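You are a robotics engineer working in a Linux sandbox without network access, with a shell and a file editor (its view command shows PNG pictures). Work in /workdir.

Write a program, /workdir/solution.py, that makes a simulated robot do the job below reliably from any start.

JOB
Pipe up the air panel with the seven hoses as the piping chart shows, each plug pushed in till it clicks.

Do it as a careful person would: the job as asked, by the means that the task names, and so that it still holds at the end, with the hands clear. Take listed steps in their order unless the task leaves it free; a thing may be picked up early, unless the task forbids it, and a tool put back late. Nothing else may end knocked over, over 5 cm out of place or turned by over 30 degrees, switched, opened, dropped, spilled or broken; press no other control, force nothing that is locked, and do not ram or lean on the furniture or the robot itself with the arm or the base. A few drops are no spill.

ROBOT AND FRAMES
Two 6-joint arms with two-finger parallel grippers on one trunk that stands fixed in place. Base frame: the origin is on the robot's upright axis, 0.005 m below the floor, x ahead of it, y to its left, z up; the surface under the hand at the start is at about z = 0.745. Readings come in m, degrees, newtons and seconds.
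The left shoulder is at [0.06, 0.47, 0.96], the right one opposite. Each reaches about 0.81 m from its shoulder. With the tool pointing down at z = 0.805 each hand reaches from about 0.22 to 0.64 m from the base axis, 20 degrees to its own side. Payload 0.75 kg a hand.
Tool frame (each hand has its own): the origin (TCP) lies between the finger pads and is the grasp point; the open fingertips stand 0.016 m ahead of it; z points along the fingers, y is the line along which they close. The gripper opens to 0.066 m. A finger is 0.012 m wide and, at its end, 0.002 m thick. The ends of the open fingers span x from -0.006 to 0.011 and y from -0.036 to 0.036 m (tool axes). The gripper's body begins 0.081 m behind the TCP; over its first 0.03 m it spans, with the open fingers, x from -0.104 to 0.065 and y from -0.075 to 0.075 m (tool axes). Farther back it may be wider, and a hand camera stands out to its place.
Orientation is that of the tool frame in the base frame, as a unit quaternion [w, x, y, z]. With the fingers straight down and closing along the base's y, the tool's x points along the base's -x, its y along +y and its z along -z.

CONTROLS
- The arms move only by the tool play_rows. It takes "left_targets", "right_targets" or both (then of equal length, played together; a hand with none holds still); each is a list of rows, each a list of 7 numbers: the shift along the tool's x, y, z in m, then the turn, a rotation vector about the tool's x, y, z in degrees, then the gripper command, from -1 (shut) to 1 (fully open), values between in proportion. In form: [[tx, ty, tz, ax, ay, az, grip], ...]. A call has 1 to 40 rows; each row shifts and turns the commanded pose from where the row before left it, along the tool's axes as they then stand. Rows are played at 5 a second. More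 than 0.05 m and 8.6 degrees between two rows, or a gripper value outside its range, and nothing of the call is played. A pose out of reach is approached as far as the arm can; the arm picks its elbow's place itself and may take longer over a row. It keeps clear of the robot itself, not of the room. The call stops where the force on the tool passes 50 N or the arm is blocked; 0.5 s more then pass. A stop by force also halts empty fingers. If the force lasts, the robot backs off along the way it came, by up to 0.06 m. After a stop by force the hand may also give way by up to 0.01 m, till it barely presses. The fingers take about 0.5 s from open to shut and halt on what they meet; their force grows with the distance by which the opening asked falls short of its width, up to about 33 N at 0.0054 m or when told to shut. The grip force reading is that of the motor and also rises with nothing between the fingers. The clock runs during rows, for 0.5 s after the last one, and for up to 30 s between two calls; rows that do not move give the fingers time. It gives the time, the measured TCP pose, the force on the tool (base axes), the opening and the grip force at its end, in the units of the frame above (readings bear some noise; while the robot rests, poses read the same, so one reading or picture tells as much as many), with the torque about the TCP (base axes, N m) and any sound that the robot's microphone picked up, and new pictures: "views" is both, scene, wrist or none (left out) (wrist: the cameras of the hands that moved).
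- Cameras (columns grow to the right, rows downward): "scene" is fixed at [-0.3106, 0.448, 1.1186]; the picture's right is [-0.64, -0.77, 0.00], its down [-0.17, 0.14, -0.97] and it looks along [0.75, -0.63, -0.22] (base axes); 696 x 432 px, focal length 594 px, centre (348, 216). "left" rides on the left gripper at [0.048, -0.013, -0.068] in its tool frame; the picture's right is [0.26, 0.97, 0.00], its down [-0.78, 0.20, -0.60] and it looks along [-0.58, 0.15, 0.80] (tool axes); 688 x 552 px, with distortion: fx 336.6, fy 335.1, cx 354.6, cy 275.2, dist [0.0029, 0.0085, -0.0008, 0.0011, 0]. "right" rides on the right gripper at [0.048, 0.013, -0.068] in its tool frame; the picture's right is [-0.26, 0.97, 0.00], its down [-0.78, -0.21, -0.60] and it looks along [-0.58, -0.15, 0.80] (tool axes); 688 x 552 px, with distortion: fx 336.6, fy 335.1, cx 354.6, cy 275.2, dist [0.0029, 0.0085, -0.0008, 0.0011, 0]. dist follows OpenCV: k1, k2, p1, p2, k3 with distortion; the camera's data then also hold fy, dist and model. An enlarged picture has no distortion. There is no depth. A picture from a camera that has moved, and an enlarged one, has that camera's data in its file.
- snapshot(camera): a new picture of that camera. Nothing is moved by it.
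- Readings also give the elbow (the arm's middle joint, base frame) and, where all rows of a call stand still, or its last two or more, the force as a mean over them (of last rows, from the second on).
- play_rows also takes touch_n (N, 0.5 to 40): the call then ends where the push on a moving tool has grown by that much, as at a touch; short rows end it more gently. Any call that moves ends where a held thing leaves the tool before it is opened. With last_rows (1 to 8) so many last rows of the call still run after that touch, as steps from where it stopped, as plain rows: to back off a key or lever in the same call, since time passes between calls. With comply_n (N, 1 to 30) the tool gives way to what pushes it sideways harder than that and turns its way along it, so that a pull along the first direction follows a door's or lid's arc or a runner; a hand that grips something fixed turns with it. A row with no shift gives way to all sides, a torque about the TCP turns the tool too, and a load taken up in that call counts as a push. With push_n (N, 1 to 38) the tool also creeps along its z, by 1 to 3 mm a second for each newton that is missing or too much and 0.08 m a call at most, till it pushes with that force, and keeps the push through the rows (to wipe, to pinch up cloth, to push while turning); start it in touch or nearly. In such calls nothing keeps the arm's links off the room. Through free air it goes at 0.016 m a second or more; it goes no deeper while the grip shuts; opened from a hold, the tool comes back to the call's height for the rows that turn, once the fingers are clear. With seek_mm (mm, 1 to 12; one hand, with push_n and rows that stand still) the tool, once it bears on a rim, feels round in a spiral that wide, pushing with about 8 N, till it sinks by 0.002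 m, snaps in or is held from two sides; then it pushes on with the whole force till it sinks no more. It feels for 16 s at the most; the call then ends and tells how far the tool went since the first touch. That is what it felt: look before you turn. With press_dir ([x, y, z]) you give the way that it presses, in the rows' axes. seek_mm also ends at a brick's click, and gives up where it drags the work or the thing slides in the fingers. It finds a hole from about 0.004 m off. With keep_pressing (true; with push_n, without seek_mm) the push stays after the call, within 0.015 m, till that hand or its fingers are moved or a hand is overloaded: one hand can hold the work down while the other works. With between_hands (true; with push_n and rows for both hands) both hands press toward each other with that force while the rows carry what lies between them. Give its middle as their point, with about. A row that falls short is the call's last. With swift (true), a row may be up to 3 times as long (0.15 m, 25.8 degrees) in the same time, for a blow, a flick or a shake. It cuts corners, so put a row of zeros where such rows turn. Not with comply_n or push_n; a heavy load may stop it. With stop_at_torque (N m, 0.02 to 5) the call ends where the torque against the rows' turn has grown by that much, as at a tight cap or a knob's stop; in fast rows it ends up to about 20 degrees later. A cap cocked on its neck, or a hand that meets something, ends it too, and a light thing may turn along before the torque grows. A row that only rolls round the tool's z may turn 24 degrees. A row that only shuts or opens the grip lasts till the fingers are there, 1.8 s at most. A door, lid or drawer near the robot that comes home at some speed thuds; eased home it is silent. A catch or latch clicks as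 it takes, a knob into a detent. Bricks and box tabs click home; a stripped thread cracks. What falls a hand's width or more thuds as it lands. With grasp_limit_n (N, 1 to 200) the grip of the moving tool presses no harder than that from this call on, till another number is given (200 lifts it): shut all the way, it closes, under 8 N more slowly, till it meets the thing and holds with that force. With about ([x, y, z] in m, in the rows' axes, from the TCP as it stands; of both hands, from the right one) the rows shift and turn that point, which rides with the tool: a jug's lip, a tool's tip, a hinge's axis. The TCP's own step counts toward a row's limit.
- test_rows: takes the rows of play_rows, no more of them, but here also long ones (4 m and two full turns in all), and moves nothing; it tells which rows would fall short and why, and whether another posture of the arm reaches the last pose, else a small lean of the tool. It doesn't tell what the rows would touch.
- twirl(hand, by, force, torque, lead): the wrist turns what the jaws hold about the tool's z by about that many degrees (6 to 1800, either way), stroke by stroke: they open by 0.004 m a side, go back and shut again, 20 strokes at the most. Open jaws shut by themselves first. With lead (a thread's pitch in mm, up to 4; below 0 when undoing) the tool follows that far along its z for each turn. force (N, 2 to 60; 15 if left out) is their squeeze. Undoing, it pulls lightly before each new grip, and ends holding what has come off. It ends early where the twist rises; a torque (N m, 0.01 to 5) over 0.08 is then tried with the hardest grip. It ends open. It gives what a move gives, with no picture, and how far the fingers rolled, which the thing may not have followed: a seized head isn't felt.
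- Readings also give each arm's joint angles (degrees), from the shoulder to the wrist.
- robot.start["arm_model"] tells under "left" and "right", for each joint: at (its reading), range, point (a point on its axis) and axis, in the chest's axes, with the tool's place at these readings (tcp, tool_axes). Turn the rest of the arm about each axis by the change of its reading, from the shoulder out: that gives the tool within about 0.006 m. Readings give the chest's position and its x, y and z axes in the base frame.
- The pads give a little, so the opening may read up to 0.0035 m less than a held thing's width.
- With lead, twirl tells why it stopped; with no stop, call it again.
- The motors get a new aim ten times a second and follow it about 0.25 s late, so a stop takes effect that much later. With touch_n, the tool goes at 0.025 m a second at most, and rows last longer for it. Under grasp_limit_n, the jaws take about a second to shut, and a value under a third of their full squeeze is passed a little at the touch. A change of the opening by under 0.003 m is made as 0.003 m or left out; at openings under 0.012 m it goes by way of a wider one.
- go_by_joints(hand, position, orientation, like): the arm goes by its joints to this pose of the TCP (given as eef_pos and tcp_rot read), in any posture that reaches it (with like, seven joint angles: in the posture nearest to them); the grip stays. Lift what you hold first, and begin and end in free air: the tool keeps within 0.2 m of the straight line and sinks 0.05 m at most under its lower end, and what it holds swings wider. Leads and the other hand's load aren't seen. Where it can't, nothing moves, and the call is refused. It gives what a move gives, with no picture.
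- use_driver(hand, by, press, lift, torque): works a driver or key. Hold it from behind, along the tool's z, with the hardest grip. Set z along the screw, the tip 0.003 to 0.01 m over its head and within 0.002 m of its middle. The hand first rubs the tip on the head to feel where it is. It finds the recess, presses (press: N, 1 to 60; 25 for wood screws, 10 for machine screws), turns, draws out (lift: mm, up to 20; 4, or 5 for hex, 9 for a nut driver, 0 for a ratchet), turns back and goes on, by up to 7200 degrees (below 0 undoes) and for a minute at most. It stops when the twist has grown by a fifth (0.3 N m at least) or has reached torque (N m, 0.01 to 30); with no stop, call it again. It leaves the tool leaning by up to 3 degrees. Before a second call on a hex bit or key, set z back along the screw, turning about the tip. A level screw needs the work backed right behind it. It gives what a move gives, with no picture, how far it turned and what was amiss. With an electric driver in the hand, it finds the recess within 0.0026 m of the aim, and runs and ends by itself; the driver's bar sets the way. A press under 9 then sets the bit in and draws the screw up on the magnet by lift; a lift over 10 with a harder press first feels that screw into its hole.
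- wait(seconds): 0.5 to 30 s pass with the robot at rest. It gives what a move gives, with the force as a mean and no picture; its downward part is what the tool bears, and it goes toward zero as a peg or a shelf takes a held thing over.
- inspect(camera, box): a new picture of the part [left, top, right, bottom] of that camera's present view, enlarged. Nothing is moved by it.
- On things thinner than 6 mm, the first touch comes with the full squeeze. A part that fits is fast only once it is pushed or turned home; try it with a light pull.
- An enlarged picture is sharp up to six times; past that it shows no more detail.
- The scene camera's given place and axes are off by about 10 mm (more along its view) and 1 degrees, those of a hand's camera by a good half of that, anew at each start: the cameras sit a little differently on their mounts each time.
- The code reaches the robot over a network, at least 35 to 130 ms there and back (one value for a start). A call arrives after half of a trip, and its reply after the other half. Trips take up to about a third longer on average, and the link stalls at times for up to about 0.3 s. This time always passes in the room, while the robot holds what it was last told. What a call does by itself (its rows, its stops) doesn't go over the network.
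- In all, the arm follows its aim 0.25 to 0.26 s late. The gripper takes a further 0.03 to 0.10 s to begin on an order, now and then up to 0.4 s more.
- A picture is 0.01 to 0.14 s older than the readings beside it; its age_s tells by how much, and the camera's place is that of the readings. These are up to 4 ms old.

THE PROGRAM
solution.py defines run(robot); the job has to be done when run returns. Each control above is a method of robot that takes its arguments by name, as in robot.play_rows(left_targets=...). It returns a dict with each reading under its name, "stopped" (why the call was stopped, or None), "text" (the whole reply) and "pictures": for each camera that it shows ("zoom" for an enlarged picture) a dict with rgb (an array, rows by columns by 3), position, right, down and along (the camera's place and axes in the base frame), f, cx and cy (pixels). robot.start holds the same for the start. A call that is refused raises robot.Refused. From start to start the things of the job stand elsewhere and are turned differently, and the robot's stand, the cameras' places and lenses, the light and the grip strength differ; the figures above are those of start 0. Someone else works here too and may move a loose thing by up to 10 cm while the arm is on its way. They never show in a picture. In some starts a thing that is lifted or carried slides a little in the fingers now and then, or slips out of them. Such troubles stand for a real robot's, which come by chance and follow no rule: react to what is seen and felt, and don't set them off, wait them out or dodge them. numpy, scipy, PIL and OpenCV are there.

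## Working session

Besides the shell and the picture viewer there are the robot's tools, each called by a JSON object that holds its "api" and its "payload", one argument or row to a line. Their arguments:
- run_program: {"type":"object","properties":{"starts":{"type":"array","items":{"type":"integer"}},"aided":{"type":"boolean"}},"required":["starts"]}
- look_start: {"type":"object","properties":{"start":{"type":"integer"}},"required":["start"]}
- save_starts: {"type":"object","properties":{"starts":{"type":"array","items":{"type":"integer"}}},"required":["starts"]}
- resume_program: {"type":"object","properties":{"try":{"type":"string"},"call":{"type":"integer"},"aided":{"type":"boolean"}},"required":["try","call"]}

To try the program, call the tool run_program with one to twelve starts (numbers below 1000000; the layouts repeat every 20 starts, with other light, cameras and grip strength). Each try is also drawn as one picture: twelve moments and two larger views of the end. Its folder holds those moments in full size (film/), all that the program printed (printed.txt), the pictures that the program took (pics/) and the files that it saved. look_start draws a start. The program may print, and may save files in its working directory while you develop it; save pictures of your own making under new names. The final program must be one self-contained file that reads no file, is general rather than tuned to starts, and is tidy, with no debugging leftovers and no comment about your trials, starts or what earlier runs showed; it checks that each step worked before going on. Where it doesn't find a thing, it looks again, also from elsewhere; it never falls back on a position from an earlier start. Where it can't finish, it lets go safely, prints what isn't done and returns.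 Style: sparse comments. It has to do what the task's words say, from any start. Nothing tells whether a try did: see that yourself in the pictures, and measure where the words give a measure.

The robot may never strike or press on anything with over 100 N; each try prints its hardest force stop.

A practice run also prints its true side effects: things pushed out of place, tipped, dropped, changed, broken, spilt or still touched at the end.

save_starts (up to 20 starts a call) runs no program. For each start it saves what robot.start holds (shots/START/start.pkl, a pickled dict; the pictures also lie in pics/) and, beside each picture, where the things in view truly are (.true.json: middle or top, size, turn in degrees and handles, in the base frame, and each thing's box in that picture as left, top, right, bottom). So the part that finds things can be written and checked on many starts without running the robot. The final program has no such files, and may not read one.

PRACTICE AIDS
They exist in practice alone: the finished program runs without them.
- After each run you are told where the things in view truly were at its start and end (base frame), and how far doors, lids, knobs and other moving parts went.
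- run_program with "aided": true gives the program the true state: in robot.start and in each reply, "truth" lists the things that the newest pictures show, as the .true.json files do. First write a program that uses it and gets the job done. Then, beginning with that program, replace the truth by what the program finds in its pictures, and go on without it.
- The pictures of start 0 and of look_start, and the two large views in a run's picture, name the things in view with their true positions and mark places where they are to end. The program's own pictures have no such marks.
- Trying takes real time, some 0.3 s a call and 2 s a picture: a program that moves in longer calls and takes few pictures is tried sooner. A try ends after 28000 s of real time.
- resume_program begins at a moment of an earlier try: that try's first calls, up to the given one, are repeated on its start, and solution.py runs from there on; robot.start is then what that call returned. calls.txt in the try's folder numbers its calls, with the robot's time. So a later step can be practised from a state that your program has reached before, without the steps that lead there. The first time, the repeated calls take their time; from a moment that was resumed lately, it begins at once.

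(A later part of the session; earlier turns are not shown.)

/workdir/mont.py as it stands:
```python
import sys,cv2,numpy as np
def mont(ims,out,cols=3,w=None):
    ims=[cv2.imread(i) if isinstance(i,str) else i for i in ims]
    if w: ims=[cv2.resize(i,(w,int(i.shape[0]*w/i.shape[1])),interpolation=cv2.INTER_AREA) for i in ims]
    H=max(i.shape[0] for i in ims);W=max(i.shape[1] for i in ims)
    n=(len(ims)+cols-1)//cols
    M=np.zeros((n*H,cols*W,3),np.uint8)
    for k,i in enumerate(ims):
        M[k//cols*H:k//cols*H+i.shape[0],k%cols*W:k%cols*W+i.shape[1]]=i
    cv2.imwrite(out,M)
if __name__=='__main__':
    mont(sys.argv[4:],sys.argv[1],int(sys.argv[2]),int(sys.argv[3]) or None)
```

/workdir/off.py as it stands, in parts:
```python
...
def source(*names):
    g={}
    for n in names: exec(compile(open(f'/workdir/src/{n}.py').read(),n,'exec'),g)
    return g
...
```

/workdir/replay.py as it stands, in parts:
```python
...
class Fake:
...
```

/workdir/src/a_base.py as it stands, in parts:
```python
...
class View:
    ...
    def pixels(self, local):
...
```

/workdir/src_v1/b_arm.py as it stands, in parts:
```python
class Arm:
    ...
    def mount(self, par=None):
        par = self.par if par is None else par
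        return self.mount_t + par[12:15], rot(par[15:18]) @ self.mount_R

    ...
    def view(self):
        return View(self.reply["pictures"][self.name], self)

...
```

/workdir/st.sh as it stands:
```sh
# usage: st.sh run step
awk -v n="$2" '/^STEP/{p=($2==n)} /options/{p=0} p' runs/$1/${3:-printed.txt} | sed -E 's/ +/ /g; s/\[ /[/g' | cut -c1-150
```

{"api": "run_program", "payload": {
  "starts": [0,1,2,3,4,5,6,7,8,9,10,11]
}}

```text
start 0: the simulator could not run this start; take another

start 1: the program ran to its end; ended at 1251 s after 591 calls; force stops 0; side effects: none; picture: runs/020_start1/film.png
truly, at the start (base frame, m): blue hose middle [0.345, 0.159, 0.743]; blue plug middle [0.459, 0.11, 0.745], turned -112.0 degrees; blue plug middle [0.404, 0.063, 0.745], turned -144.0 degrees; blue hose middle [0.379, 0.302, 0.741]; blue plug middle [0.504, 0.323, 0.745], turned -97.0 degrees; blue plug middle [0.483, 0.291, 0.745], turned -71.0 degrees; yellow hose middle [0.426, 0.375, 0.741]; yellow plug middle [0.478, 0.436, 0.745], turned -63.0 degrees; yellow plug middle [0.524, 0.41, 0.745], turned -72.0 degrees; yellow hose middle [0.338, -0.062, 0.741]; yellow plug middle [0.448, -0.072, 0.745], turned -77.0 degrees; yellow plug middle [0.394, -0.057, 0.745], turned -77.0 degrees; yellow hose middle [0.441, 0.149, 0.741]; yellow plug middle [0.521, 0.198, 0.745], turned -72.0 degrees; yellow plug middle [0.536, 0.152, 0.745], turned -73.0 degrees; red hose middle [0.366, -0.133, 0.743]
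truly, at the end (base frame, m): blue hose middle [0.463, 0.187, 0.752]; blue plug middle [0.553, 0.312, 0.769], turned -86.0 degrees; blue plug middle [0.564, 0.068, 0.769], turned -88.0 degrees; blue hose middle [0.433, 0.413, 0.754]; blue plug middle [0.546, 0.448, 0.77], turned -87.0 degrees; blue plug middle [0.549, 0.39, 0.77], turned -88.0 degrees; yellow hose middle [0.466, 0.3, 0.755]; yellow plug middle [0.551, 0.351, 0.77], turned -87.0 degrees; yellow plug middle [0.556, 0.261, 0.769], turned -88.0 degrees; yellow hose middle [0.508, 0.074, 0.755]; yellow plug middle [0.562, 0.129, 0.769], turned -87.0 degrees; yellow plug middle [0.568, 0.028, 0.77], turned -86.0 degrees; yellow hose middle [0.47, 0.19, 0.756]; yellow plug middle [0.557, 0.222, 0.77], turned -87.0 degrees; yellow plug middle [0.56, 0.168, 0.77], turned -87.0 degrees; red hose middle [0.473, -0.058, 0.758]
robot time 1250.9 real 2288 calls 592

start 2: the program did not end by itself; ended at 208 s after 108 calls; force stops 0; side effects: none; picture: runs/020_start2/film.png
truly, at the start (base frame, m): blue hose middle [0.412, 0.1, 0.738]; blue plug middle [0.531, 0.097, 0.742], turned -103.0 degrees; blue plug middle [0.521, 0.051, 0.742], turned -103.0 degrees; blue hose middle [0.418, 0.239, 0.738]; blue plug middle [0.534, 0.273, 0.742], turned -75.0 degrees; blue plug middle [0.527, 0.25, 0.742], turned -58.0 degrees; yellow hose middle [0.428, 0.368, 0.738]; yellow plug middle [0.527, 0.361, 0.742], turned -82.0 degrees; yellow hose middle [0.315, -0.147, 0.738]; yellow plug middle [0.395, -0.107, 0.742], turned -79.0 degrees; yellow plug middle [0.411, -0.138, 0.742], turned -80.0 degrees; yellow hose middle [0.388, 0.166, 0.74]; yellow plug middle [0.496, 0.177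, 0.742], turned -86.0 degrees; yellow plug middle [0.441, 0.085, 0.742], turned -124.0 degrees; red hose middle [0.34, -0.298, 0.738]; red plug middle [0.405, -0.206, 0.742], turned -62.0 degrees
truly, at the end (base frame, m): blue hose middle [0.379, 0.093, 0.738]; blue plug middle [0.496, 0.106, 0.742], turned -96.0 degrees; blue plug middle [0.493, 0.054, 0.742], turned -96.0 degrees; blue hose middle [0.418, 0.239, 0.738]; blue plug middle [0.534, 0.273, 0.742], turned -76.0 degrees; blue plug middle [0.527, 0.25, 0.742], turned -58.0 degrees; yellow hose middle [0.428, 0.368, 0.738]; yellow plug middle [0.499, 0.436, 0.742], turned -68.0 degrees; yellow plug middle [0.527, 0.361, 0.742], turned -82.0 degrees; yellow hose middle [0.315, -0.147, 0.738]; yellow plug middle [0.395, -0.107, 0.742], turned -79.0 degrees; yellow plug middle [0.411, -0.138, 0.742], turned -80.0 degrees; yellow hose middle [0.466, 0.151, 0.753]; yellow plug middle [0.554, 0.177, 0.767], turned -89.0 degrees; yellow plug middle [0.556, 0.123, 0.767], turned -88.0 degrees; red hose middle [0.34, -0.298, 0.738]

start 3: the program ran to its end; ended at 1087 s after 518 calls; force stops 0; side effects: none; picture: runs/020_start3/film.png
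truly, at the start (base frame, m): blue hose middle [0.344, -0.193, 0.739]; blue plug middle [0.445, -0.136, 0.743], turned -77.0 degrees; blue plug middle [0.472, -0.214, 0.743], turned -92.0 degrees; blue hose middle [0.388, -0.038, 0.74]; blue plug middle [0.351, 0.071, 0.743], turned 1.0 degrees; blue plug middle [0.443, 0.085, 0.743], turned -15.0 degrees; yellow hose middle [0.303, 0.21, 0.739]; yellow plug middle [0.404, 0.224, 0.743], turned -94.0 degrees; yellow plug middle [0.379, 0.158, 0.743], turned -104.0 degrees; yellow hose middle [0.324, -0.347, 0.741]; yellow plug middle [0.411, -0.295, 0.743], turned -70.0 degrees; yellow plug middle [0.415, -0.368, 0.743], turned -84.0 degrees; yellow hose middle [0.414, -0.038, 0.739]; yellow plug middle [0.495, -0.021, 0.743], turned -88.0 degrees; yellow plug middle [0.511, -0.059, 0.743], turned -102.0 degrees; red hose middle [0.351, -0.417, 0.739]
truly, at the end (base frame, m): blue hose middle [0.455, -0.052, 0.753]; blue plug middle [0.547, 0.079, 0.767], turned -88.0 degrees; blue plug middle [0.555, -0.168, 0.767], turned -89.0 degrees; blue hose middle [0.429, 0.185, 0.758]; blue plug middle [0.545, 0.158, 0.768], turned 92.0 degrees; blue plug middle [0.543, 0.218, 0.768], turned 92.0 degrees; yellow hose middle [0.46, 0.068, 0.756]; yellow plug middle [0.546, 0.119, 0.768], turned -88.0 degrees; yellow plug middle [0.55, 0.028, 0.768], turned -88.0 degrees; yellow hose middle [0.467, -0.159, 0.755]; yellow plug middle [0.554, -0.106, 0.768], turned -88.0 degrees; yellow plug middle [0.557, -0.208, 0.768], turned -88.0 degrees; yellow hose middle [0.462, -0.04, 0.754]; yellow plug middle [0.55, -0.012, 0.768], turned -88.0 degrees; yellow plug middle [0.551, -0.067, 0.767], turned -88.0 degrees; red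 hose middle [0.461, -0.299, 0.753]
robot time 1086.8 real 2126 calls 519

start 4: the program ran to its end; ended at 1137 s after 515 calls; force stops 0; side effects: none; picture: runs/020_start4/film.png
truly, at the start (base frame, m): blue hose middle [0.411, 0.066, 0.733]; blue plug middle [0.532, 0.099, 0.737], turned -84.0 degrees; blue plug middle [0.522, 0.029, 0.737], turned -97.0 degrees; blue hose middle [0.408, 0.184, 0.734]; blue plug middle [0.501, 0.257, 0.737], turned -64.0 degrees; blue plug middle [0.521, 0.214, 0.737], turned -66.0 degrees; yellow hose middle [0.445, 0.431, 0.733]; yellow plug middle [0.541, 0.452, 0.737], turned -111.0 degrees; yellow plug middle [0.508, 0.342, 0.737], turned -132.0 degrees; yellow hose middle [0.33, -0.158, 0.734]; yellow plug middle [0.395, -0.103, 0.737], turned -73.0 degrees; yellow plug middle [0.429, -0.139, 0.737], turned -67.0 degrees; yellow hose middle [0.388, 0.154, 0.736]; yellow plug middle [0.482, 0.17, 0.737], turned -92.0 degrees; yellow plug middle [0.474, 0.126, 0.737], turned -91.0 degrees; red hose middle [0.4, -0.211, 0.733]
truly, at the end (base frame, m): blue hose middle [0.465, 0.131, 0.758]; blue plug middle [0.568, 0.243, 0.761], turned -91.0 degrees; blue plug middle [0.561, 0.006, 0.76], turned -92.0 degrees; blue hose middle [0.493, 0.287, 0.752]; blue plug middle [0.573, 0.375, 0.76], turned -90.0 degrees; blue plug middle [0.57, 0.318, 0.76], turned -92.0 degrees; yellow hose middle [0.479, 0.241, 0.767]; yellow plug middle [0.569, 0.281, 0.761], turned -92.0 degrees; yellow plug middle [0.567, 0.194, 0.761], turned -92.0 degrees; yellow hose middle [0.537, 0.035, 0.748]; yellow plug middle [0.563, 0.066, 0.76], turned -92.0 degrees; yellow plug middle [0.56, -0.031, 0.76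], turned -92.0 degrees; yellow hose middle [0.491, 0.165, 0.755]; yellow plug middle [0.566, 0.156, 0.761], turned 89.0 degrees; yellow plug middle [0.563, 0.104, 0.76], turned -92.0 degrees; red hose middle [0.46, -0.122, 0.748]
Trying again: can't come down on it
robot time 1136.8 real 2209 calls 516

start 5: the program ran to its end; ended at 1424 s after 705 calls; force stops 0; side effects: none; picture: runs/020_start5/film.png
truly, at the start (base frame, m): blue hose middle [0.405, 0.012, 0.737]; blue plug middle [0.525, 0.051, 0.74], turned -80.0 degrees; blue plug middle [0.509, 0.025, 0.74], turned -68.0 degrees; blue hose middle [0.392, 0.293, 0.736]; blue plug middle [0.51, 0.286, 0.74], turned -105.0 degrees; blue plug middle [0.498, 0.239, 0.74], turned -105.0 degrees; yellow hose middle [0.268, 0.24, 0.737]; yellow plug middle [0.298, 0.336, 0.74], turned -56.0 degrees; yellow plug middle [0.381, 0.24, 0.74], turned -72.0 degrees; yellow hose middle [0.448, -0.17, 0.737]; yellow plug middle [0.521, -0.136, 0.74], turned -86.0 degrees; yellow plug middle [0.549, -0.161, 0.74], turned -76.0 degrees; yellow hose middle [0.324, 0.161, 0.737]; yellow plug middle [0.411, 0.176, 0.74], turned -103.0 degrees; yellow plug middle [0.411, 0.1, 0.74], turned -116.0 degrees; red hose middle [0.393, -0.305, 0.737]
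truly, at the end (base frame, m): blue hose middle [0.437, 0.115, 0.749]; blue plug middle [0.526, 0.246, 0.764], turned -85.0 degrees; blue plug middle [0.545, 0.008, 0.764], turned -85.0 degrees; blue hose middle [0.403, 0.343, 0.75]; blue plug middle [0.516, 0.379, 0.764], turned -86.0 degrees; blue plug middle [0.52, 0.322, 0.765], turned -86.0 degrees; yellow hose middle [0.44, 0.229, 0.75]; yellow plug middle [0.523, 0.284, 0.764], turned -86.0 degrees; yellow plug middle [0.53, 0.197, 0.764], turned -86.0 degrees; yellow hose middle [0.457, 0.014, 0.751]; yellow plug middle [0.54, 0.069, 0.764], turned -86.0 degrees; yellow plug middle [0.548, -0.029, 0.764], turned -85.0 degrees; yellow hose middle [0.446, 0.131, 0.751]; yellow plug middle [0.533, 0.159, 0.764], turned -86.0 degrees; yellow plug middle [0.537, 0.107, 0.764], turned -87.0 degrees; red hose middle [0.456, -0.119, 0.751]
Trying again: the fingers don't hold the right thing
Trying again: the fingers don't hold the right thing
robot time 1424.0 real 2431 calls 706

start 6: the program ran to its end; ended at 1361 s after 670 calls; force stops 0; side effects: none; picture: runs/020_start6/film.png
truly, at the start (base frame, m): blue hose middle [0.277, -0.221, 0.746]; blue plug middle [0.384, -0.193, 0.748], turned -95.0 degrees; blue plug middle [0.401, -0.238, 0.748], turned -86.0 degrees; blue hose middle [0.318, 0.042, 0.745]; blue plug middle [0.416, 0.014, 0.748], turned -73.0 degrees; blue plug middle [0.436, 0.038, 0.748], turned -107.0 degrees; yellow hose middle [0.327, 0.177, 0.745]; yellow plug middle [0.422, 0.166, 0.748], turned -124.0 degrees; yellow plug middle [0.388, 0.097, 0.748], turned -120.0 degrees; yellow hose middle [0.28, -0.374, 0.746]; yellow plug middle [0.388,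 -0.358, 0.748], turned -91.0 degrees; yellow plug middle [0.347, -0.43, 0.748], turned -102.0 degrees; yellow hose middle [0.313, -0.15, 0.746]; yellow plug middle [0.389, -0.086, 0.748], turned -60.0 degrees; yellow plug middle [0.4, -0.132, 0.748], turned -62.0 degrees; red hose middle [0.323, -0.413, 0.744]
truly, at the end (base frame, m): blue hose middle [0.39, -0.127, 0.756]; blue plug middle [0.496, -0.014, 0.773], turned -95.0 degrees; blue plug middle [0.477, -0.259, 0.773], turned -95.0 degrees; blue hose middle [0.391, 0.096, 0.763]; blue plug middle [0.502, 0.064, 0.773], turned 85.0 degrees; blue plug middle [0.506, 0.122, 0.773], turned 86.0 degrees; yellow hose middle [0.407, -0.015, 0.761]; yellow plug middle [0.499, 0.025, 0.773], turned -95.0 degrees; yellow plug middle [0.492, -0.065, 0.773], turned -95.0 degrees; yellow hose middle [0.391, -0.241, 0.759]; yellow plug middle [0.482, -0.197, 0.773], turned -94.0 degrees; yellow plug middle [0.474, -0.298, 0.773], turned -94.0 degrees; yellow hose middle [0.398, -0.125, 0.759]; yellow plug middle [0.489, -0.105, 0.773], turned -94.0 degrees; yellow plug middle [0.485, -0.158, 0.773], turned -94.0 degrees; red hose middle [0.369, -0.377, 0.757]
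Trying again: the plug isn't where it was
robot time 1361.3 real 2426 calls 671

start 7: the simulator could not run this start; take another

start 8: the program ran to its end; ended at 1284 s after 600 calls; force stops 0; side effects: none; picture: runs/020_start8/film.png
truly, at the start (base frame, m): blue hose middle [0.394, 0.066, 0.747]; blue plug middle [0.467, -0.019, 0.75], turned -118.0 degrees; blue plug middle [0.515, 0.069, 0.75], turned -91.0 degrees; blue hose middle [0.351, 0.11, 0.749]; blue plug middle [0.354, 0.217, 0.75], turned -24.0 degrees; blue plug middle [0.405, 0.225, 0.75], turned -17.0 degrees; yellow hose middle [0.39, 0.369, 0.747]; yellow plug middle [0.492, 0.347, 0.75], turned -106.0 degrees; yellow plug middle [0.429, 0.285, 0.75], turned -131.0 degrees; yellow hose middle [0.339, -0.199, 0.747]; yellow plug middle [0.423, -0.192, 0.75], turned -95.0 degrees; yellow plug middle [0.429, -0.242, 0.75], turned -104.0 degrees; yellow hose middle [0.428, 0.154, 0.747]; yellow plug middle [0.53, 0.164, 0.75], turned -97.0 degrees; yellow plug middle [0.497, 0.117, 0.75], turned -130.0 degrees; red hose middle [0.346, -0.359, 0.746]
truly, at the end (base frame, m): blue hose middle [0.443, 0.115, 0.759]; blue plug middle [0.535, 0.235, 0.774], turned -87.0 degrees; blue plug middle [0.549, -0.001, 0.774], turned -86.0 degrees; blue hose middle [0.442, 0.385, 0.759]; blue plug middle [0.529, 0.368, 0.774], turned -86.0 degrees; blue plug middle [0.531, 0.311, 0.774], turned -88.0 degrees; yellow hose middle [0.449, 0.225, 0.76]; yellow plug middle [0.534, 0.273, 0.774], turned -87.0 degrees; yellow plug middle [0.538, 0.186, 0.774], turned -87.0 degrees; yellow hose middle [0.461, 0.011, 0.763]; yellow plug middle [0.545, 0.058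, 0.774], turned -86.0 degrees; yellow plug middle [0.551, -0.039, 0.774], turned -87.0 degrees; yellow hose middle [0.458, 0.097, 0.767]; yellow plug middle [0.541, 0.148, 0.774], turned -87.0 degrees; yellow plug middle [0.543, 0.097, 0.774], turned -87.0 degrees; red hose middle [0.457, -0.134, 0.76]
Trying again: can't come down on it
robot time 1283.9 real 2245 calls 601

start 9: the program ran to its end; ended at 2268 s after 994 calls; force stops 0; side effects: none; picture: runs/020_start9/film.png
truly, at the start (base frame, m): blue hose middle [0.379, 0.189, 0.739]; blue plug middle [0.505, 0.217, 0.743], turned -85.0 degrees; blue plug middle [0.484, 0.159, 0.743], turned -97.0 degrees; blue hose middle [0.279, 0.32, 0.739]; blue plug middle [0.39, 0.356, 0.743], turned -80.0 degrees; blue plug middle [0.399, 0.31, 0.743], turned -83.0 degrees; yellow hose middle [0.378, 0.353, 0.739]; yellow plug middle [0.438, 0.426, 0.743], turned -54.0 degrees; yellow plug middle [0.466, 0.387, 0.743], turned -54.0 degrees; yellow hose middle [0.435, -0.017, 0.739]; yellow plug middle [0.527, -0.06, 0.743], turned -118.0 degrees; yellow plug middle [0.471, -0.1, 0.743], turned -141.0 degrees; yellow hose middle [0.412, 0.274, 0.739]; yellow plug middle [0.501, 0.336, 0.743], turned -64.0 degrees; yellow plug middle [0.5, 0.238, 0.743], turned -88.0 degrees; red hose middle [0.311, -0.171, 0.74]
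truly, at the end (base frame, m): blue hose middle [0.432, 0.209, 0.752]; blue plug middle [0.515, 0.344, 0.767], turned -82.0 degrees; blue plug middle [0.544, 0.101, 0.768], turned -84.0 degrees; blue hose middle [0.388, 0.436, 0.752]; blue plug middle [0.498, 0.48, 0.767], turned -84.0 degrees; blue plug middle [0.505, 0.422, 0.767], turned -83.0 degrees; yellow hose middle [0.428, 0.327, 0.752]; yellow plug middle [0.51, 0.383, 0.767], turned -83.0 degrees; yellow plug middle [0.521, 0.294, 0.767], turned -83.0 degrees; yellow hose middle [0.456, 0.102, 0.753]; yellow plug middle [0.537, 0.162, 0.767], turned -83.0 degrees; yellow plug middle [0.549, 0.063, 0.767], turned -83.0 degrees; yellow hose middle [0.44, 0.217, 0.754]; yellow plug middle [0.526, 0.255, 0.767], turned -83.0 degrees; yellow plug middle [0.532, 0.201, 0.767], turned -83.0 degrees; red hose middle [0.462, -0.031, 0.755]
Trying again: the fingers don't hold the right thing
Trying again: the fingers don't hold the right thing
Trying again: the fingers don't hold the right thing
Trying again: the fingers don't hold the right thing
Trying again: the fingers don't hold the right thing
Trying again: the plug isn't where it was
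Trying again: the fingers don't hold the right thing
Trying again: the fingers don't hold the right thing
Trying again: the fingers don't hold the right thing
Trying again: the fingers don't hold the right thing
Trying again: the plug isn't where it was
Trying again: the plug isn't where it was
Trying again: the fingers don't hold the right thing
Trying again: the fingers don't hold the right thing
Trying again: the plug isn't where it was
Trying again: the plug isn't where it was
Trying again: the plug has slid in the fingers
Trying again: the fingers don't hold the right thing
Trying again: the plug isn't where it was
Trying again: the plug isn't where it was
Trying again: the fingers don't hold the right thing
Trying again: the plug isn't where it was
Trying again: stopped while lifting
Not done: the green hose from VALVE B to CYLINDER UP
robot time 2268.4 real 3095 calls 995

start 10: the program ran to its end; ended at 974 s after 461 calls; force stops 0; side effects: none; picture: runs/020_start10/film.png
truly, at the start (base frame, m): blue hose middle [0.41, -0.075, 0.75]; blue plug middle [0.522, -0.112, 0.754], turned -120.0 degrees; blue plug middle [0.499, -0.153, 0.754], turned -119.0 degrees; blue hose middle [0.393, 0.093, 0.752]; blue plug middle [0.463, 0.045, 0.754], turned -130.0 degrees; blue plug middle [0.523, 0.067, 0.754], turned -95.0 degrees; yellow hose middle [0.437, 0.17, 0.75]; yellow plug middle [0.537, 0.219, 0.754], turned -84.0 degrees; yellow plug middle [0.512, 0.105, 0.754], turned -100.0 degrees; yellow hose middle [0.412, -0.32, 0.75]; yellow plug middle [0.511, -0.326, 0.754], turned -103.0 degrees; yellow plug middle [0.486, -0.366, 0.754], turned -101.0 degrees; yellow hose middle [0.376, -0.066, 0.752]; yellow plug middle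 [0.479, -0.063, 0.754], turned -88.0 degrees; yellow plug middle [0.449, -0.101, 0.754], turned -91.0 degrees; red hose middle [0.422, -0.508, 0.75]
truly, at the end (base frame, m): blue hose middle [0.463, -0.06, 0.764]; blue plug middle [0.561, 0.062, 0.778], turned -88.0 degrees; blue hose middle [0.471, 0.218, 0.763]; blue plug middle [0.559, 0.196, 0.778], turned -89.0 degrees; blue plug middle [0.559, 0.139, 0.778], turned -91.0 degrees; yellow hose middle [0.473, 0.051, 0.767]; yellow plug middle [0.56, 0.1, 0.778], turned -89.0 degrees; yellow plug middle [0.561, 0.012, 0.778], turned -89.0 degrees; yellow hose middle [0.474, -0.167, 0.764]; yellow hose middle [0.473, -0.043, 0.767]; yellow plug middle [0.561, -0.026, 0.778], turned -89.0 degrees; yellow plug middle [0.561, -0.079, 0.778], turned -89.0 degrees; red hose middle [0.466, -0.301, 0.763]; green hose middle [0.471, -0.372, 0.764]; green plug middle [0.564, -0.293, 0.778], turned -89.0 degrees; green plug middle [0.566, -0.448, 0.778], turned -90.0 degrees
robot time 973.9 real 1976 calls 462

start 11: the program ran to its end; ended at 1201 s after 562 calls; force stops 0; side effects: none; picture: runs/020_start11/film.png
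truly, at the start (base frame, m): blue hose middle [0.373, -0.055, 0.742]; blue plug middle [0.488, -0.066, 0.745], turned -104.0 degrees; blue plug middle [0.477, -0.112, 0.745], turned -105.0 degrees; blue hose middle [0.408, 0.159, 0.741]; blue plug middle [0.519, 0.152, 0.745], turned -119.0 degrees; blue plug middle [0.519, 0.112, 0.745], turned -98.0 degrees; yellow hose middle [0.395, 0.305, 0.741]; yellow plug middle [0.487, 0.305, 0.745], turned -126.0 degrees; yellow plug middle [0.459, 0.223, 0.745], turned -129.0 degrees; yellow hose middle [0.346, -0.163, 0.742]; yellow plug middle [0.418, -0.189, 0.745], turned -152.0 degrees; yellow plug middle [0.406, -0.25, 0.745], turned -143.0 degrees; yellow hose middle [0.415, -0.031, 0.741]; yellow plug middle [0.457, 0.049, 0.745], turned -51.0 degrees; yellow plug middle [0.52, -0.015, 0.745], turned -84.0 degrees; red hose middle [0.436, -0.336, 0.741]
truly, at the end (base frame, m): blue hose middle [0.445, -0.023, 0.753]; blue plug middle [0.535, 0.102, 0.768], turned -85.0 degrees; blue hose middle [0.415, 0.19, 0.753]; blue plug middle [0.526, 0.232, 0.768], turned -86.0 degrees; blue plug middle [0.531, 0.176, 0.768], turned -86.0 degrees; yellow hose middle [0.45, 0.084, 0.756]; yellow plug middle [0.533, 0.139, 0.768], turned -86.0 degrees; yellow plug middle [0.54, 0.054, 0.768], turned -86.0 degrees; yellow hose middle [0.465, -0.129, 0.755]; yellow plug middle [0.548, -0.072, 0.768], turned -86.0 degrees; yellow hose middle [0.456, -0.021, 0.755]; yellow plug middle [0.541, 0.016, 0.768], turned -85.0 degrees; yellow plug middle [0.546, -0.035, 0.768], turned -86.0 degrees; red hose middle [0.476, -0.287, 0.753]; red plug middle [0.557, -0.205, 0.768], turned -86.0 degrees; red plug middle [0.564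, -0.296, 0.768], turned -86.0 degrees
robot time 1201.4 real 2259 calls 563
```

```bash
cd /workdir && ls runs/020_start2 | head -30; tail -5 runs/020_start2/dbg.txt; cat runs/020_start2/printed.txt | tail; ls runs/020_start0 runs/020_start7 2>&1 | head; for s in 1 3 4 5 6 8 9 10 11; do echo "start $s: steps $(grep -c ^STEP runs/020_start$s/dbg.txt) shifts $(grep -c '^STEP.*shift' runs/020_start$s/dbg.txt) connects $(grep -c '^STEP.*connect' runs/020_start$s/dbg.txt) press $(grep -c '^STEP.*press' runs/020_start$s/dbg.txt) clicks $(grep -c click runs/020_start$s/dbg.txt)"; done; grep -E '^(STEP|TROUBLE)' runs/020_start9/dbg.txt | cut -c1-130
```

```text
calls.txt
d02_1a.jpg
d02_2h.jpg
d02_3h.jpg
d02_4b.jpg
d03_1a.jpg
d03_2h.jpg
d03_3h.jpg
d03_4b.jpg
dbg.txt
film
film.png
map01.png
map02.png
map03.png
pics
printed.txt
solution.py
   F 11 [ 7.33 -0.4   0.19] [0, 1] 0.0 [-13.8, 2.5, -1.4]  
   F 14 [ 8.73 -0.66  0.32] [0, 3.5] 0.0 [-17.8, 1.4, -3.4]  
   F 16 [10.22 -0.38  0.15] [-3, 1.5] 0.0 [-20.5, 5.5, -1.8]  
   F 17 [12.95 -0.36  0.02] [0, -1.5] 0.0 [-19.8, 2.2, 1.9] click 
  shown {}
runs/020_start0:
d01_1a.jpg
d01_2h.jpg
d01_3h.jpg
d01_4b.jpg
d02_1a.jpg
d02_2h.jpg
d02_3h.jpg
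d02_4b.jpg
d03_1a.jpg
start 1: steps 22 shifts 8 connects 14 press 0 clicks 14
start 3: steps 19 shifts 5 connects 14 press 0 clicks 14
start 4: steps 20 shifts 5 connects 15 press 0 clicks 14
start 5: steps 27 shifts 8 connects 17 press 2 clicks 14
start 6: steps 26 shifts 6 connects 14 press 6 clicks 14
start 8: steps 23 shifts 4 connects 15 press 4 clicks 14
start 9: steps 53 shifts 16 connects 32 press 5 clicks 13
start 10: steps 17 shifts 3 connects 14 press 0 clicks 14
start 11: steps 18 shifts 4 connects 14 press 0 clicks 14
STEP 1 80 call 37 shift blue [8, 3] left hose [400. 214.] -> [280. 139.] 0.034
STEP 2 110 call 51 connect yellow [501. 238.] 0 to 6 left 15 0 sure 18
STEP 3 153 call 77 connect yellow [481. 304.] 40 to 5 left 15 0 sure 99
STEP 4 204 call 109 shift blue [1, 0] left hose [275. 351.] -> [380. 636.] 0.034
STEP 5 236 call 124 shift blue [1, 0] left hose [316. 353.] -> [391. 653.] 0.034
STEP 6 266 call 138 connect yellow [472. 389.] -5 to 4 left 10 0 sure 99
STEP 7 307 call 163 connect yellow [447. 418.] 55 to 2 left 15 0 sure 99
STEP 8 365 call 199 connect blue [312. 441.] -80 to 1 left 15 0 sure 99
STEP 9 417 call 228 connect blue [452. 605.] 40 to 0 left 10 0 sure 99
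STEP 10 470 call 256 shift yellow [9, 7] left hose [395.  23.] -> [305.  83.] 0.034
STEP 11 514 call 271 connect green [504.   3.] -35 to 13 right 15 15 sure 99
STEP 12 583.4 call 303 press 13 right
TROUBLE the fingers don't hold the right thing ['', '']
STEP 13 616.6 call 317 press 13 right
TROUBLE the fingers don't hold the right thing ['', '']
STEP 14 639.5 call 328 press 13 right
TROUBLE the fingers don't hold the right thing ['', '']
STEP 15 668.4 call 341 press 13 right
TROUBLE the fingers don't hold the right thing ['', '']
STEP 16 696.6 call 354 press 13 right
TROUBLE the fingers don't hold the right thing ['', '']
STEP 17 722 call 366 shift green [11, 13] right hose [420. -98.] -> [ 480. -218.] 0.034
STEP 18 764 call 382 connect green [496. -53.] 70 to 11 right 20 0 sure 99
TROUBLE the plug isn't where it was ['', '']
STEP 19 792 call 392 connect green [496. -53.] 70 to 11 right 20 0 sure 99
TROUBLE the fingers don't hold the right thing ['', '']
STEP 20 831 call 407 connect green [490. -51.] 70 to 11 right 20 0 sure 99
STEP 21 901 call 436 connect yellow [444. -67.] -55 to 7 left 25 0 sure 99
STEP 22 964 call 463 connect yellow [414.  15.] -80 to 9 left 15 0 sure 99
STEP 23 1038 call 495 connect red [ 406. -183.] 10 to 10 right 20 0 sure 99
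TROUBLE the fingers don't hold the right thing ['', '']
STEP 24 1068 call 508 connect red [ 407. -176.] 10 to 10 right 20 0 sure 99
TROUBLE the fingers don't hold the right thing ['', '']
STEP 25 1106 call 524 shift blue [3, 8] left hose [266. 148.] -> [281. 418.] 0.034
STEP 26 1153 call 540 shift blue [3, 8] left hose [279. 100.] -> [249. -35.] 0.034
STEP 27 1192 call 556 connect blue [331. 114.] 40 to 3 left 15 0 sure 99
STEP 28 1253 call 584 shift blue [8, 3] left hose [317. 292.] -> [317. 337.] 0.034
STEP 29 1289 call 599 shift blue [8, 3] left hose [355. 195.] -> [355. 240.] 0.034
STEP 30 1321 call 613 connect blue [388. 143.] -85 to 8 left 15 0 sure 99
STEP 31 1377 call 640 shift red [12, 10] right hose [ 307. -182.] -> [322.  43.] 0.034
STEP 32 1426 call 657 shift red [12, 10] right hose [ 325. -178.] -> [ 400. -403.] 0.034
STEP 33 1463 call 672 shift red [10, 12] right hose [ 290. -141.] -> [305.  54.] 0.034
STEP 34 1505 call 686 shift red [10, 12] right hose [ 306. -145.] -> [306.  50.] 0.034
STEP 35 1553 call 702 shift red [10, 12] right hose [ 324. -153.] -> [ 384. -378.] 0.034
STEP 36 1598 call 718 shift red [10, 12] right hose [ 383. -174.] -> [ 548. -369.] 0.034
STEP 37 1628 call 731 connect red [ 579. -358.] 10 to 10 right 20 0 sure 99
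TROUBLE the fingers don't hold the right thing ['', '']
STEP 38 1664 call 745 connect red [ 578. -347.] 15 to 10 right 20 0 sure 99
TROUBLE the plug isn't where it was ['', '']
STEP 39 1695 call 757 connect red [ 465. -234.] 90 to 12 right 15 0 sure 99
TROUBLE the plug isn't where it was ['', '']
STEP 40 1718 call 766 connect red [ 577. -348.] 15 to 10 right 20 0 sure 99
TROUBLE the fingers don't hold the right thing ['', '']
STEP 41 1754 call 781 connect red [ 576. -335.] 25 to 10 right 20 0 sure 99
TROUBLE the fingers don't hold the right thing ['', '']
STEP 42 1794 call 797 connect red [ 573. -326.] 25 to 10 right 20 0 sure 99
TROUBLE the plug isn't where it was ['', '']
STEP 43 1827 call 809 connect red [ 574. -325.] 30 to 10 right 20 0 sure 99
TROUBLE the plug isn't where it was ['', '']
STEP 44 1859 call 821 connect red [ 465. -234.] 90 to 12 right 15 0 sure 99
TROUBLE the plug has slid in the fingers ['', '']
STEP 45 1898 call 839 connect red [ 565. -316.] 30 to 10 right 20 0 sure 99
TROUBLE the fingers don't hold the right thing ['', '']
STEP 46 1934 call 854 connect red [ 561. -308.] 35 to 10 right 20 0 sure 99
TROUBLE the plug isn't where it was ['', '']
STEP 47 1965 call 866 connect red [ 561. -308.] 35 to 10 right 20 0 sure 99
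TROUBLE the plug isn't where it was ['', '']
STEP 48 1996 call 878 shift red [12, 10] right hose [ 461. -263.] -> [ 326. -218.] 0.034
STEP 49 2035 call 893 connect red [ 560. -307.] 35 to 10 right 20 0 sure 99
TROUBLE the fingers don't hold the right thing ['', '']
STEP 50 2071 call 908 connect red [ 555. -300.] 40 to 10 right 20 0 sure 99
TROUBLE the plug isn't where it was ['', '']
STEP 51 2101 call 919 connect red [ 463. -232.] 90 to 12 right 15 0 sure 99
TROUBLE stopped while lifting ['', 'and): the held thing left the tool; the commanded pose is now the']
STEP 52 2131 call 932 connect red [ 553. -300.] 40 to 10 right 20 0 sure 99
STEP 53 2193 call 961 connect red [493. -74.] -45 to 12 right 15 8 sure 99
```

View /workdir/runs/020_start9/film.png

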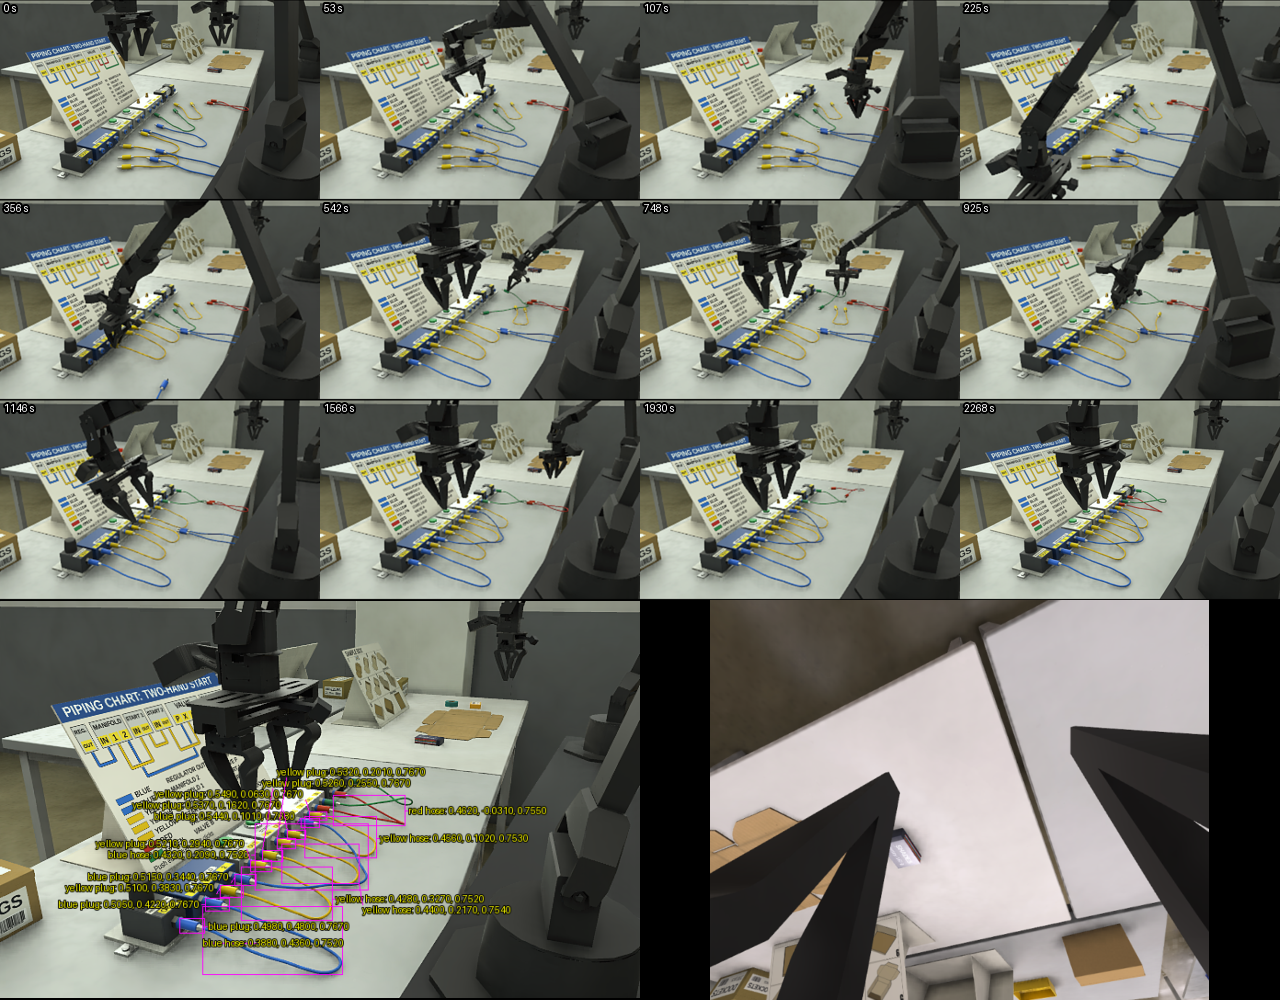

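```bash
cd /workdir && head -1 runs/020_start9/dbg.txt; for s in 11 12 13 19 23 37; do sh st.sh 020_start9 $s dbg.txt; done; cat replay.py off.py | head -80; tail -3 runs/020_start0/dbg.txt;  tail -3 runs/020_start7/dbg.txt; tail -2 runs/020_start2/calls.txt | cut -c1-200
```

```text
panel [530.91 476.8  793.47   6.98 102.4 ]
STEP 11 514 call 271 connect green [504. 3.] -35 to 13 right 15 15 sure 99
 loose [-0.2 2.71 -0.51] turn -5.5 tilt 1.2 q 0.93
 down [0.66 -2.69 -3.28] width 0.0112 33.0
 hold [-3.8 4.98 14.86] pitch 29.8 q 0.41 0.0112
 hold [2.36 5.52 9.77] pitch 14.3 q 0.66 0.0112
 roll 6.0 bore None
 peck [0. 0.5] [-0.93 0.06 1.33] [2.76 0.5 0.44]
 F 7 [6.76 0.02 1.92] [0, 1] 0.0 [-7.1, -1.0, 0.7] 
 F 11 [7.34 -0. 2.09] [0, 1] 0.0 [-16.4, -5.1, 1.9] 
 F 14 [7.98 0.55 2.58] [0, 3.5] 0.0 [-23.4, -6.9, -0.3] 
 F 16 [8.07 0.62 2.7 ] [-3, 1.5] 0.0 [-24.6, -2.3, 1.3] 
 F 17 [37.87 -31.89 15.97] [0, -1.5] 0.0 [-0.3, 0.5, 0.5] and): the held thing left the tool; the commanded pose 
 shown {}
STEP 12 583.4 call 303 press 13 right
 sits 6.649959149091289 [0.9 -0.48] 0.98 12.0
 width 0.0 25.4
TROUBLE the fingers don't hold the right thing ['', '']
 shown {}
STEP 13 616.6 call 317 press 13 right
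 sits 6.7686410062730875 [0.99 -1.09] 0.93 12.0
 width 0.0 26.0
TROUBLE the fingers don't hold the right thing ['', '']
 shown {}
STEP 19 792 call 392 connect green [496. -53.] 70 to 11 right 20 0 sure 99
 loose [-4.26 -0.33 -2.57] turn -1.3 tilt -5.1 q 0.52
 down [0.94 -0.38 2.44] width 0.0 25.5
TROUBLE the fingers don't hold the right thing ['', '']
 shown {}
STEP 23 1038 call 495 connect red [406. -183.] 10 to 10 right 20 0 sure 99
 loose [-3.79 0.63 -1.21] turn -0.2 tilt 0.6 q 0.93
 down [-0.41 0.71 -1.47] width 0.0 25.4
TROUBLE the fingers don't hold the right thing ['', '']
 shown {}
STEP 37 1628 call 731 connect red [579. -358.] 10 to 10 right 20 0 sure 99
 loose [-8.2 -0.29 -0.36] turn -0.3 tilt -0.4 q 0.95
 down [-0.46 0.14 -0.41] width 0.0 26.1
TROUBLE the fingers don't hold the right thing ['', '']
 shown {}
import pickle,sys,cv2,numpy as np
def load(run):
    import glob
    d=glob.glob(f'/workdir/runs/{run}*')[0]
    return pickle.load(open(d+'/log.pkl','rb'))
def full(r):
    return {**r,'pictures':{h:{**p,'rgb':cv2.imdecode(p['rgb'],1)} for h,p in r['pictures'].items()}}
class End(BaseException): pass
class Fake:
    replay=True
    class Refused(Exception): pass
    def __init__(s,run,stop=None):
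        s.log=load(run);s.start=full(s.log[0][2]);s.i=0;s.stop=stop or len(s.log)
    def __getattr__(s,name):
        def f(**k):
            s.i+=1
            if s.i>=s.stop: raise End()
            n,k0,r=s.log[s.i]
            if n!=name or [a for a in k if 'targets' in a]!=[a for a in k0 if 'targets' in a]: print('DIVERGED at',s.i,n,name); raise End()
            return full(r)
        return f
if __name__=='__main__':
    g={};exec(open(sys.argv[2] if len(sys.argv)>2 else '/workdir/solution.py').read(),g)
    try: g['run'](Fake(sys.argv[1]))
    except End: pass
import pickle,numpy as np,cv2,time,sys
np.set_printoptions(suppress=True,precision=3,linewidth=200)
def source(*names):
    g={}
    for n in names: exec(compile(open(f'/workdir/src/{n}.py').read(),n,'exec'),g)
    return g
class R_: pass
def state(g,s):
    d=pickle.load(open(f'/workdir/states/{s}.pkl','rb')); r=R_(); r.start=d['start']
    arms=[g['Arm'](r,'left'),g['Arm'](r,'right')]; arms[0].other,arms[1].other=arms[::-1]
    for a,p,b in zip(arms,d['apar'],d['blind']): a.par,a.blind=p,b
    panel=g['Panel'](arms); panel.par=d['par']; views={}
    for y,v in d['views'].items():
        a=arms[v['arm']]; a.q,a.opening=v['q'],v['opening']; views[y]=g['View'](v['pic'],a)
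    return arms,panel,views
  hold [-0.08  0.03 11.77] pitch 8.7 q 0.79 0.0125
  hold [-0.16  0.02 11.88] pitch 8.5 q 0.88 0.0125
  roll 18.0 bore [-0.12  0.35 -0.11]
   F 23 [17.46  1.26  0.17] [0, -1.5] 0.0 [-21.8, -3.5, -2.3]  
   F 24 [17.58  1.27  0.2 ] [3, 1.5] 0.0 [-21.0, -4.9, -3.4]  
   F 25 [21.34  2.01  2.16] [0, 5] 0.0 [-19.5, -2.7, -8.1]  
107 205.7 s play_rows
108 207.5 s play_rows
```

```bash
cd /workdir && cat > t_cal.py <<'E'
import sys,numpy as np,cv2
from replay import *
from off import source
def cal(run,g=None):
    g=g or source('a_base','b_arm','c_panel','d_plug','e_cal')
    r=Fake(run); arms=[g['Arm'](r,'left'),g['Arm'](r,'right')]; arms[0].other,arms[1].other=arms[::-1]
    panel=g['Panel'](arms); sv=g['calibrate'](arms,panel)
    return g,r,arms,panel,sv
if __name__=='__main__':
  for run in sys.argv[1:]:
    g,r,arms,panel,sv=cal(run)
    print(run,panel.par)
    for a in arms:
        print(' ',a.name,'tips',panel.tips[a] is not None,'labels',sum(len(v.ids) for v in panel.views if v.arm is a),'mount',a.par[12:15]*1000,np.degrees(a.par[15:18]),'q',np.degrees(a.par[:6]).round(1),'blind',a.blind.mean().round(3))
E
python t_cal.py 020_start9 020_start5 020_start6 020_start8; grep -h 'hold \[' runs/020_start*/dbg.txt | wc -l; for s in 0 1 2 3 4 5 6 7 8 9 10 11; do echo -n "$s: "; grep -h 'hold \[' runs/020_start$s/dbg.txt | sed -E 's/.*hold \[ *//; s/\].*//' | awk '{if($2>m)m=$2; if($2<n)n=$2} END{print n,m}'; done
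```

```text
020_start9 [0.531 0.477 0.793 0.122 1.024]
  left tips True labels 78 mount [-5.672 -1.995 -0.582] [-0.413 -0.233 -0.264] q [-0.3 -2.1 -0.5  1.3 -1.1 -2.4] blind 0.286
  right tips True labels 29 mount [ 1.714  0.441 -6.732] [-0.473 -0.022  2.107] q [-1.2 -0.  -0.8  2.1  0.6 -1.3] blind 0.136
020_start5 [0.546 0.375 0.782 0.084 0.998]
  left tips True labels 79 mount [-8.97   2.7   12.636] [ 0.07  -0.579 -0.185] q [-0.9 -0.1 -1.3  2.1 -0.3  3.8] blind 0.121
  right tips True labels 57 mount [ 4.019  0.224 -3.541] [-0.171  0.481 -1.201] q [ 0.3  0.7 -3.8 -0.8 -0.3 -0.1] blind 0.26
020_start6 [ 0.54   0.113  0.788 -0.078  1.028]
  left tips True labels 40 mount [ 0.223  2.542 -2.272] [-0.634 -0.162 -0.606] q [ 1.4  0.7 -1.7 -3.5 -1.9 -0.1] blind 0.263
  right tips True labels 70 mount [ 7.103 -0.813 -7.064] [ 0.687 -0.637 -0.247] q [-0.2 -0.3  0.3  0.3 -0.5 -2.2] blind 0.268
020_start8 [0.561 0.358 0.792 0.043 0.992]
  left tips True labels 73 mount [ -2.137  -2.202 -11.475] [0.149 0.167 0.012] q [ 0.7 -0.1 -1.5 -0.4 -0.9 -1.2] blind 0.296
  right tips True labels 51 mount [ 0.99  10.889 -4.342] [ 0.488 -0.46  -0.207] q [-1.4 -0.4 -1.9  1.9  2.1  0.5] blind 0.293
286
0: -0.02 0.23
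1: -0.14 0.16
2: -0.01 0.01
3: -0.07 0.22
4: -0.05 0.13
5: -0.12 0.07
6: -0.08 0.12
7:  0.18
8: -0.09 0.12
9: -0.06 5.79
10: -0.34 0.29
11: -0.24 0.16
```

```bash
cd /workdir && cat > t_tips.py <<'E'
from t_cal import *
from mont import mont
ims=[]
for run,k in (('020_start9',1),('020_start5',0),('020_start8',1)):
    g,r,arms,panel,sv=cal(run); a=arms[k]
    views=[v for v in panel.views if v.arm is a]; view=views[0]
    im=np.uint8(np.percentile([v.rgb for v in views],65,axis=0)).copy()
    print(len(views),[round(v.opening,4) for v in views][:4])
    for par,col in ((0*a.par,(255,0,0)),(a.par,(0,0,255))):
        t,M=a.mount(par)
        for f in view.pixels((g['fingers'](view.opening,.6)-t)@M): cv2.polylines(im,[cv2.convexHull(np.int32(f))],True,col,1)
    cv2.drawContours(im,cv2.findContours(np.uint8(a.blind),0,1)[0],-1,(0,255,0),1)
    ims.append(im)
mont(ims,'/tmp/m.png',3,1500)
E
python t_tips.py
```

```text
11 [0.0659, 0.0659, 0.0659, 0.0659]
20 [0.0659, 0.0659, 0.0659, 0.0659]
16 [0.066, 0.066, 0.066, 0.066]
```

View /tmp/m.png

```text
read_image /tmp/m.png failed: ret.returncode=1, ret.stderr=b'convert: the picture is 4500x1203 pixels; each side may be at most 4096\n'
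```

```bash
cd /workdir && cat mont.py && python -c "
import cv2; im=cv2.imread('/tmp/m.png'); cv2.imwrite('/tmp/m.png',cv2.resize(im,None,fx=.4,fy=.4,interpolation=cv2.INTER_AREA))"
```

```text
import sys,cv2,numpy as np
def mont(ims,out,cols=3,w=None):
    ims=[cv2.imread(i) if isinstance(i,str) else i for i in ims]
    if w: ims=[cv2.resize(i,(w,int(i.shape[0]*w/i.shape[1])),interpolation=cv2.INTER_AREA) for i in ims]
    H=max(i.shape[0] for i in ims);W=max(i.shape[1] for i in ims)
    n=(len(ims)+cols-1)//cols
    M=np.zeros((n*H,cols*W,3),np.uint8)
    for k,i in enumerate(ims):
        M[k//cols*H:k//cols*H+i.shape[0],k%cols*W:k%cols*W+i.shape[1]]=i
    cv2.imwrite(out,M)
if __name__=='__main__':
    mont(sys.argv[4:],sys.argv[1],int(sys.argv[2]),int(sys.argv[3]) or None)
```

View /tmp/m.png

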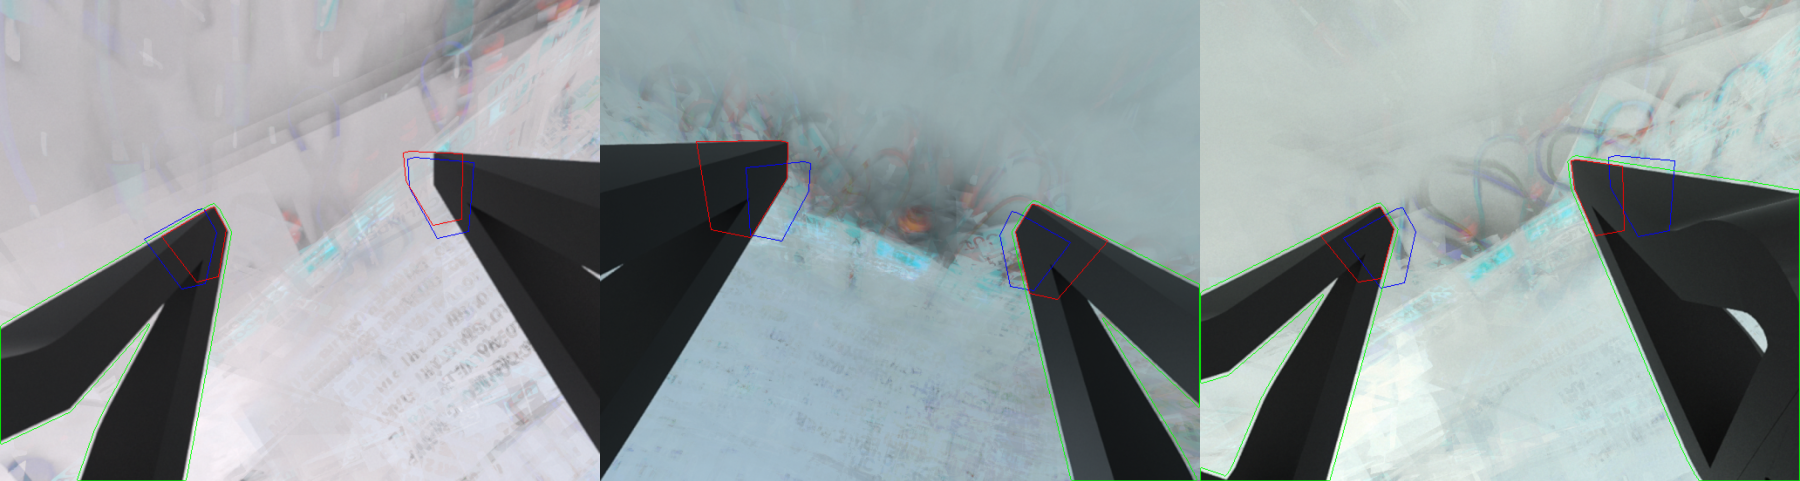

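```bash
cd /workdir && for s in 4 5 6 8; do echo "== $s"; grep -E '^(STEP|TROUBLE)|shown \{[0-9]' runs/020_start$s/dbg.txt | sed -E 's/ +/ /g; s/\[ /[/g; s/STEP //; s/ sure 99//' | cut -c1-100 | grep -B1 -E 'press|TROUBLE|shown'; done; dmesg 2>/dev/null | tail -5
```

```text
== 4
14 717 call 337 connect yellow [366. -11.] -175 to 7 left 10 8
TROUBLE can't come down on it ['', '']
== 5
6 277 call 153 connect blue [499. 238.] -15 to 1 left 15 0
7 328.9 call 189 press 1 left
--
15 687 call 371 connect yellow [528. -133.] 10 to 7 right 25 0
 shown {7: 0.0}
--
22 1115 call 562 connect green [250. -33.] 65 to 11 right 15 0
TROUBLE the fingers don't hold the right thing ['', '']
23 1144 call 574 connect green [250. -33.] 60 to 11 right 15 0
TROUBLE the fingers don't hold the right thing ['', '']
--
26 1278 call 634 connect green [295. -94.] 120 to 11 right 15 0
27 1365.6 call 678 press 11 right
== 6
2 137 call 69 connect yellow [399. -72.] 45 to 5 right 15 0
3 191.5 call 102 press 5 right
--
6 291 call 160 connect blue [303. -58.] 70 to 3 right 15 0
7 345.7 call 191 press 3 left
8 379 call 209 shift green [11, 13] right plug [342. -267.] -> [297. -102.] 0.034
TROUBLE the plug isn't where it was ['', '']
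--
14 636 call 334 connect red [407. -478.] -45 to 12 right 10 0
15 694.3 call 364 press 12 right
16 724 call 378 connect green [357. -318.] -25 to 13 right 10 0
17 789.8 call 413 press 13 right
--
21 992 call 501 connect yellow [428. 129.] 55 to 2 left 15 0
22 1071.0 call 537 press 2 left
--
25 1210 call 599 connect blue [313. 106.] -150 to 1 left 15 0
26 1298.9 call 641 press 1 left
== 8
5 279 call 139 connect yellow [495. 321.] 55 to 2 left 15 0
6 325.7 call 167 press 2 left
--
8 387 call 197 connect blue [357. 81.] -25 to 3 left 15 0 sure 31
9 458.5 call 236 press 3 left
--
14 756 call 362 connect green [461. -69.] 25 to 13 right 15 0
15 826.9 call 395 press 13 right
--
17 917 call 437 connect red [377. -269.] 50 to 10 right 10 0
TROUBLE can't come down on it ['', '']
--
19 1001 call 477 connect red [347. -217.] 135 to 10 right 15 0
20 1061.8 call 504 press 10 right
```

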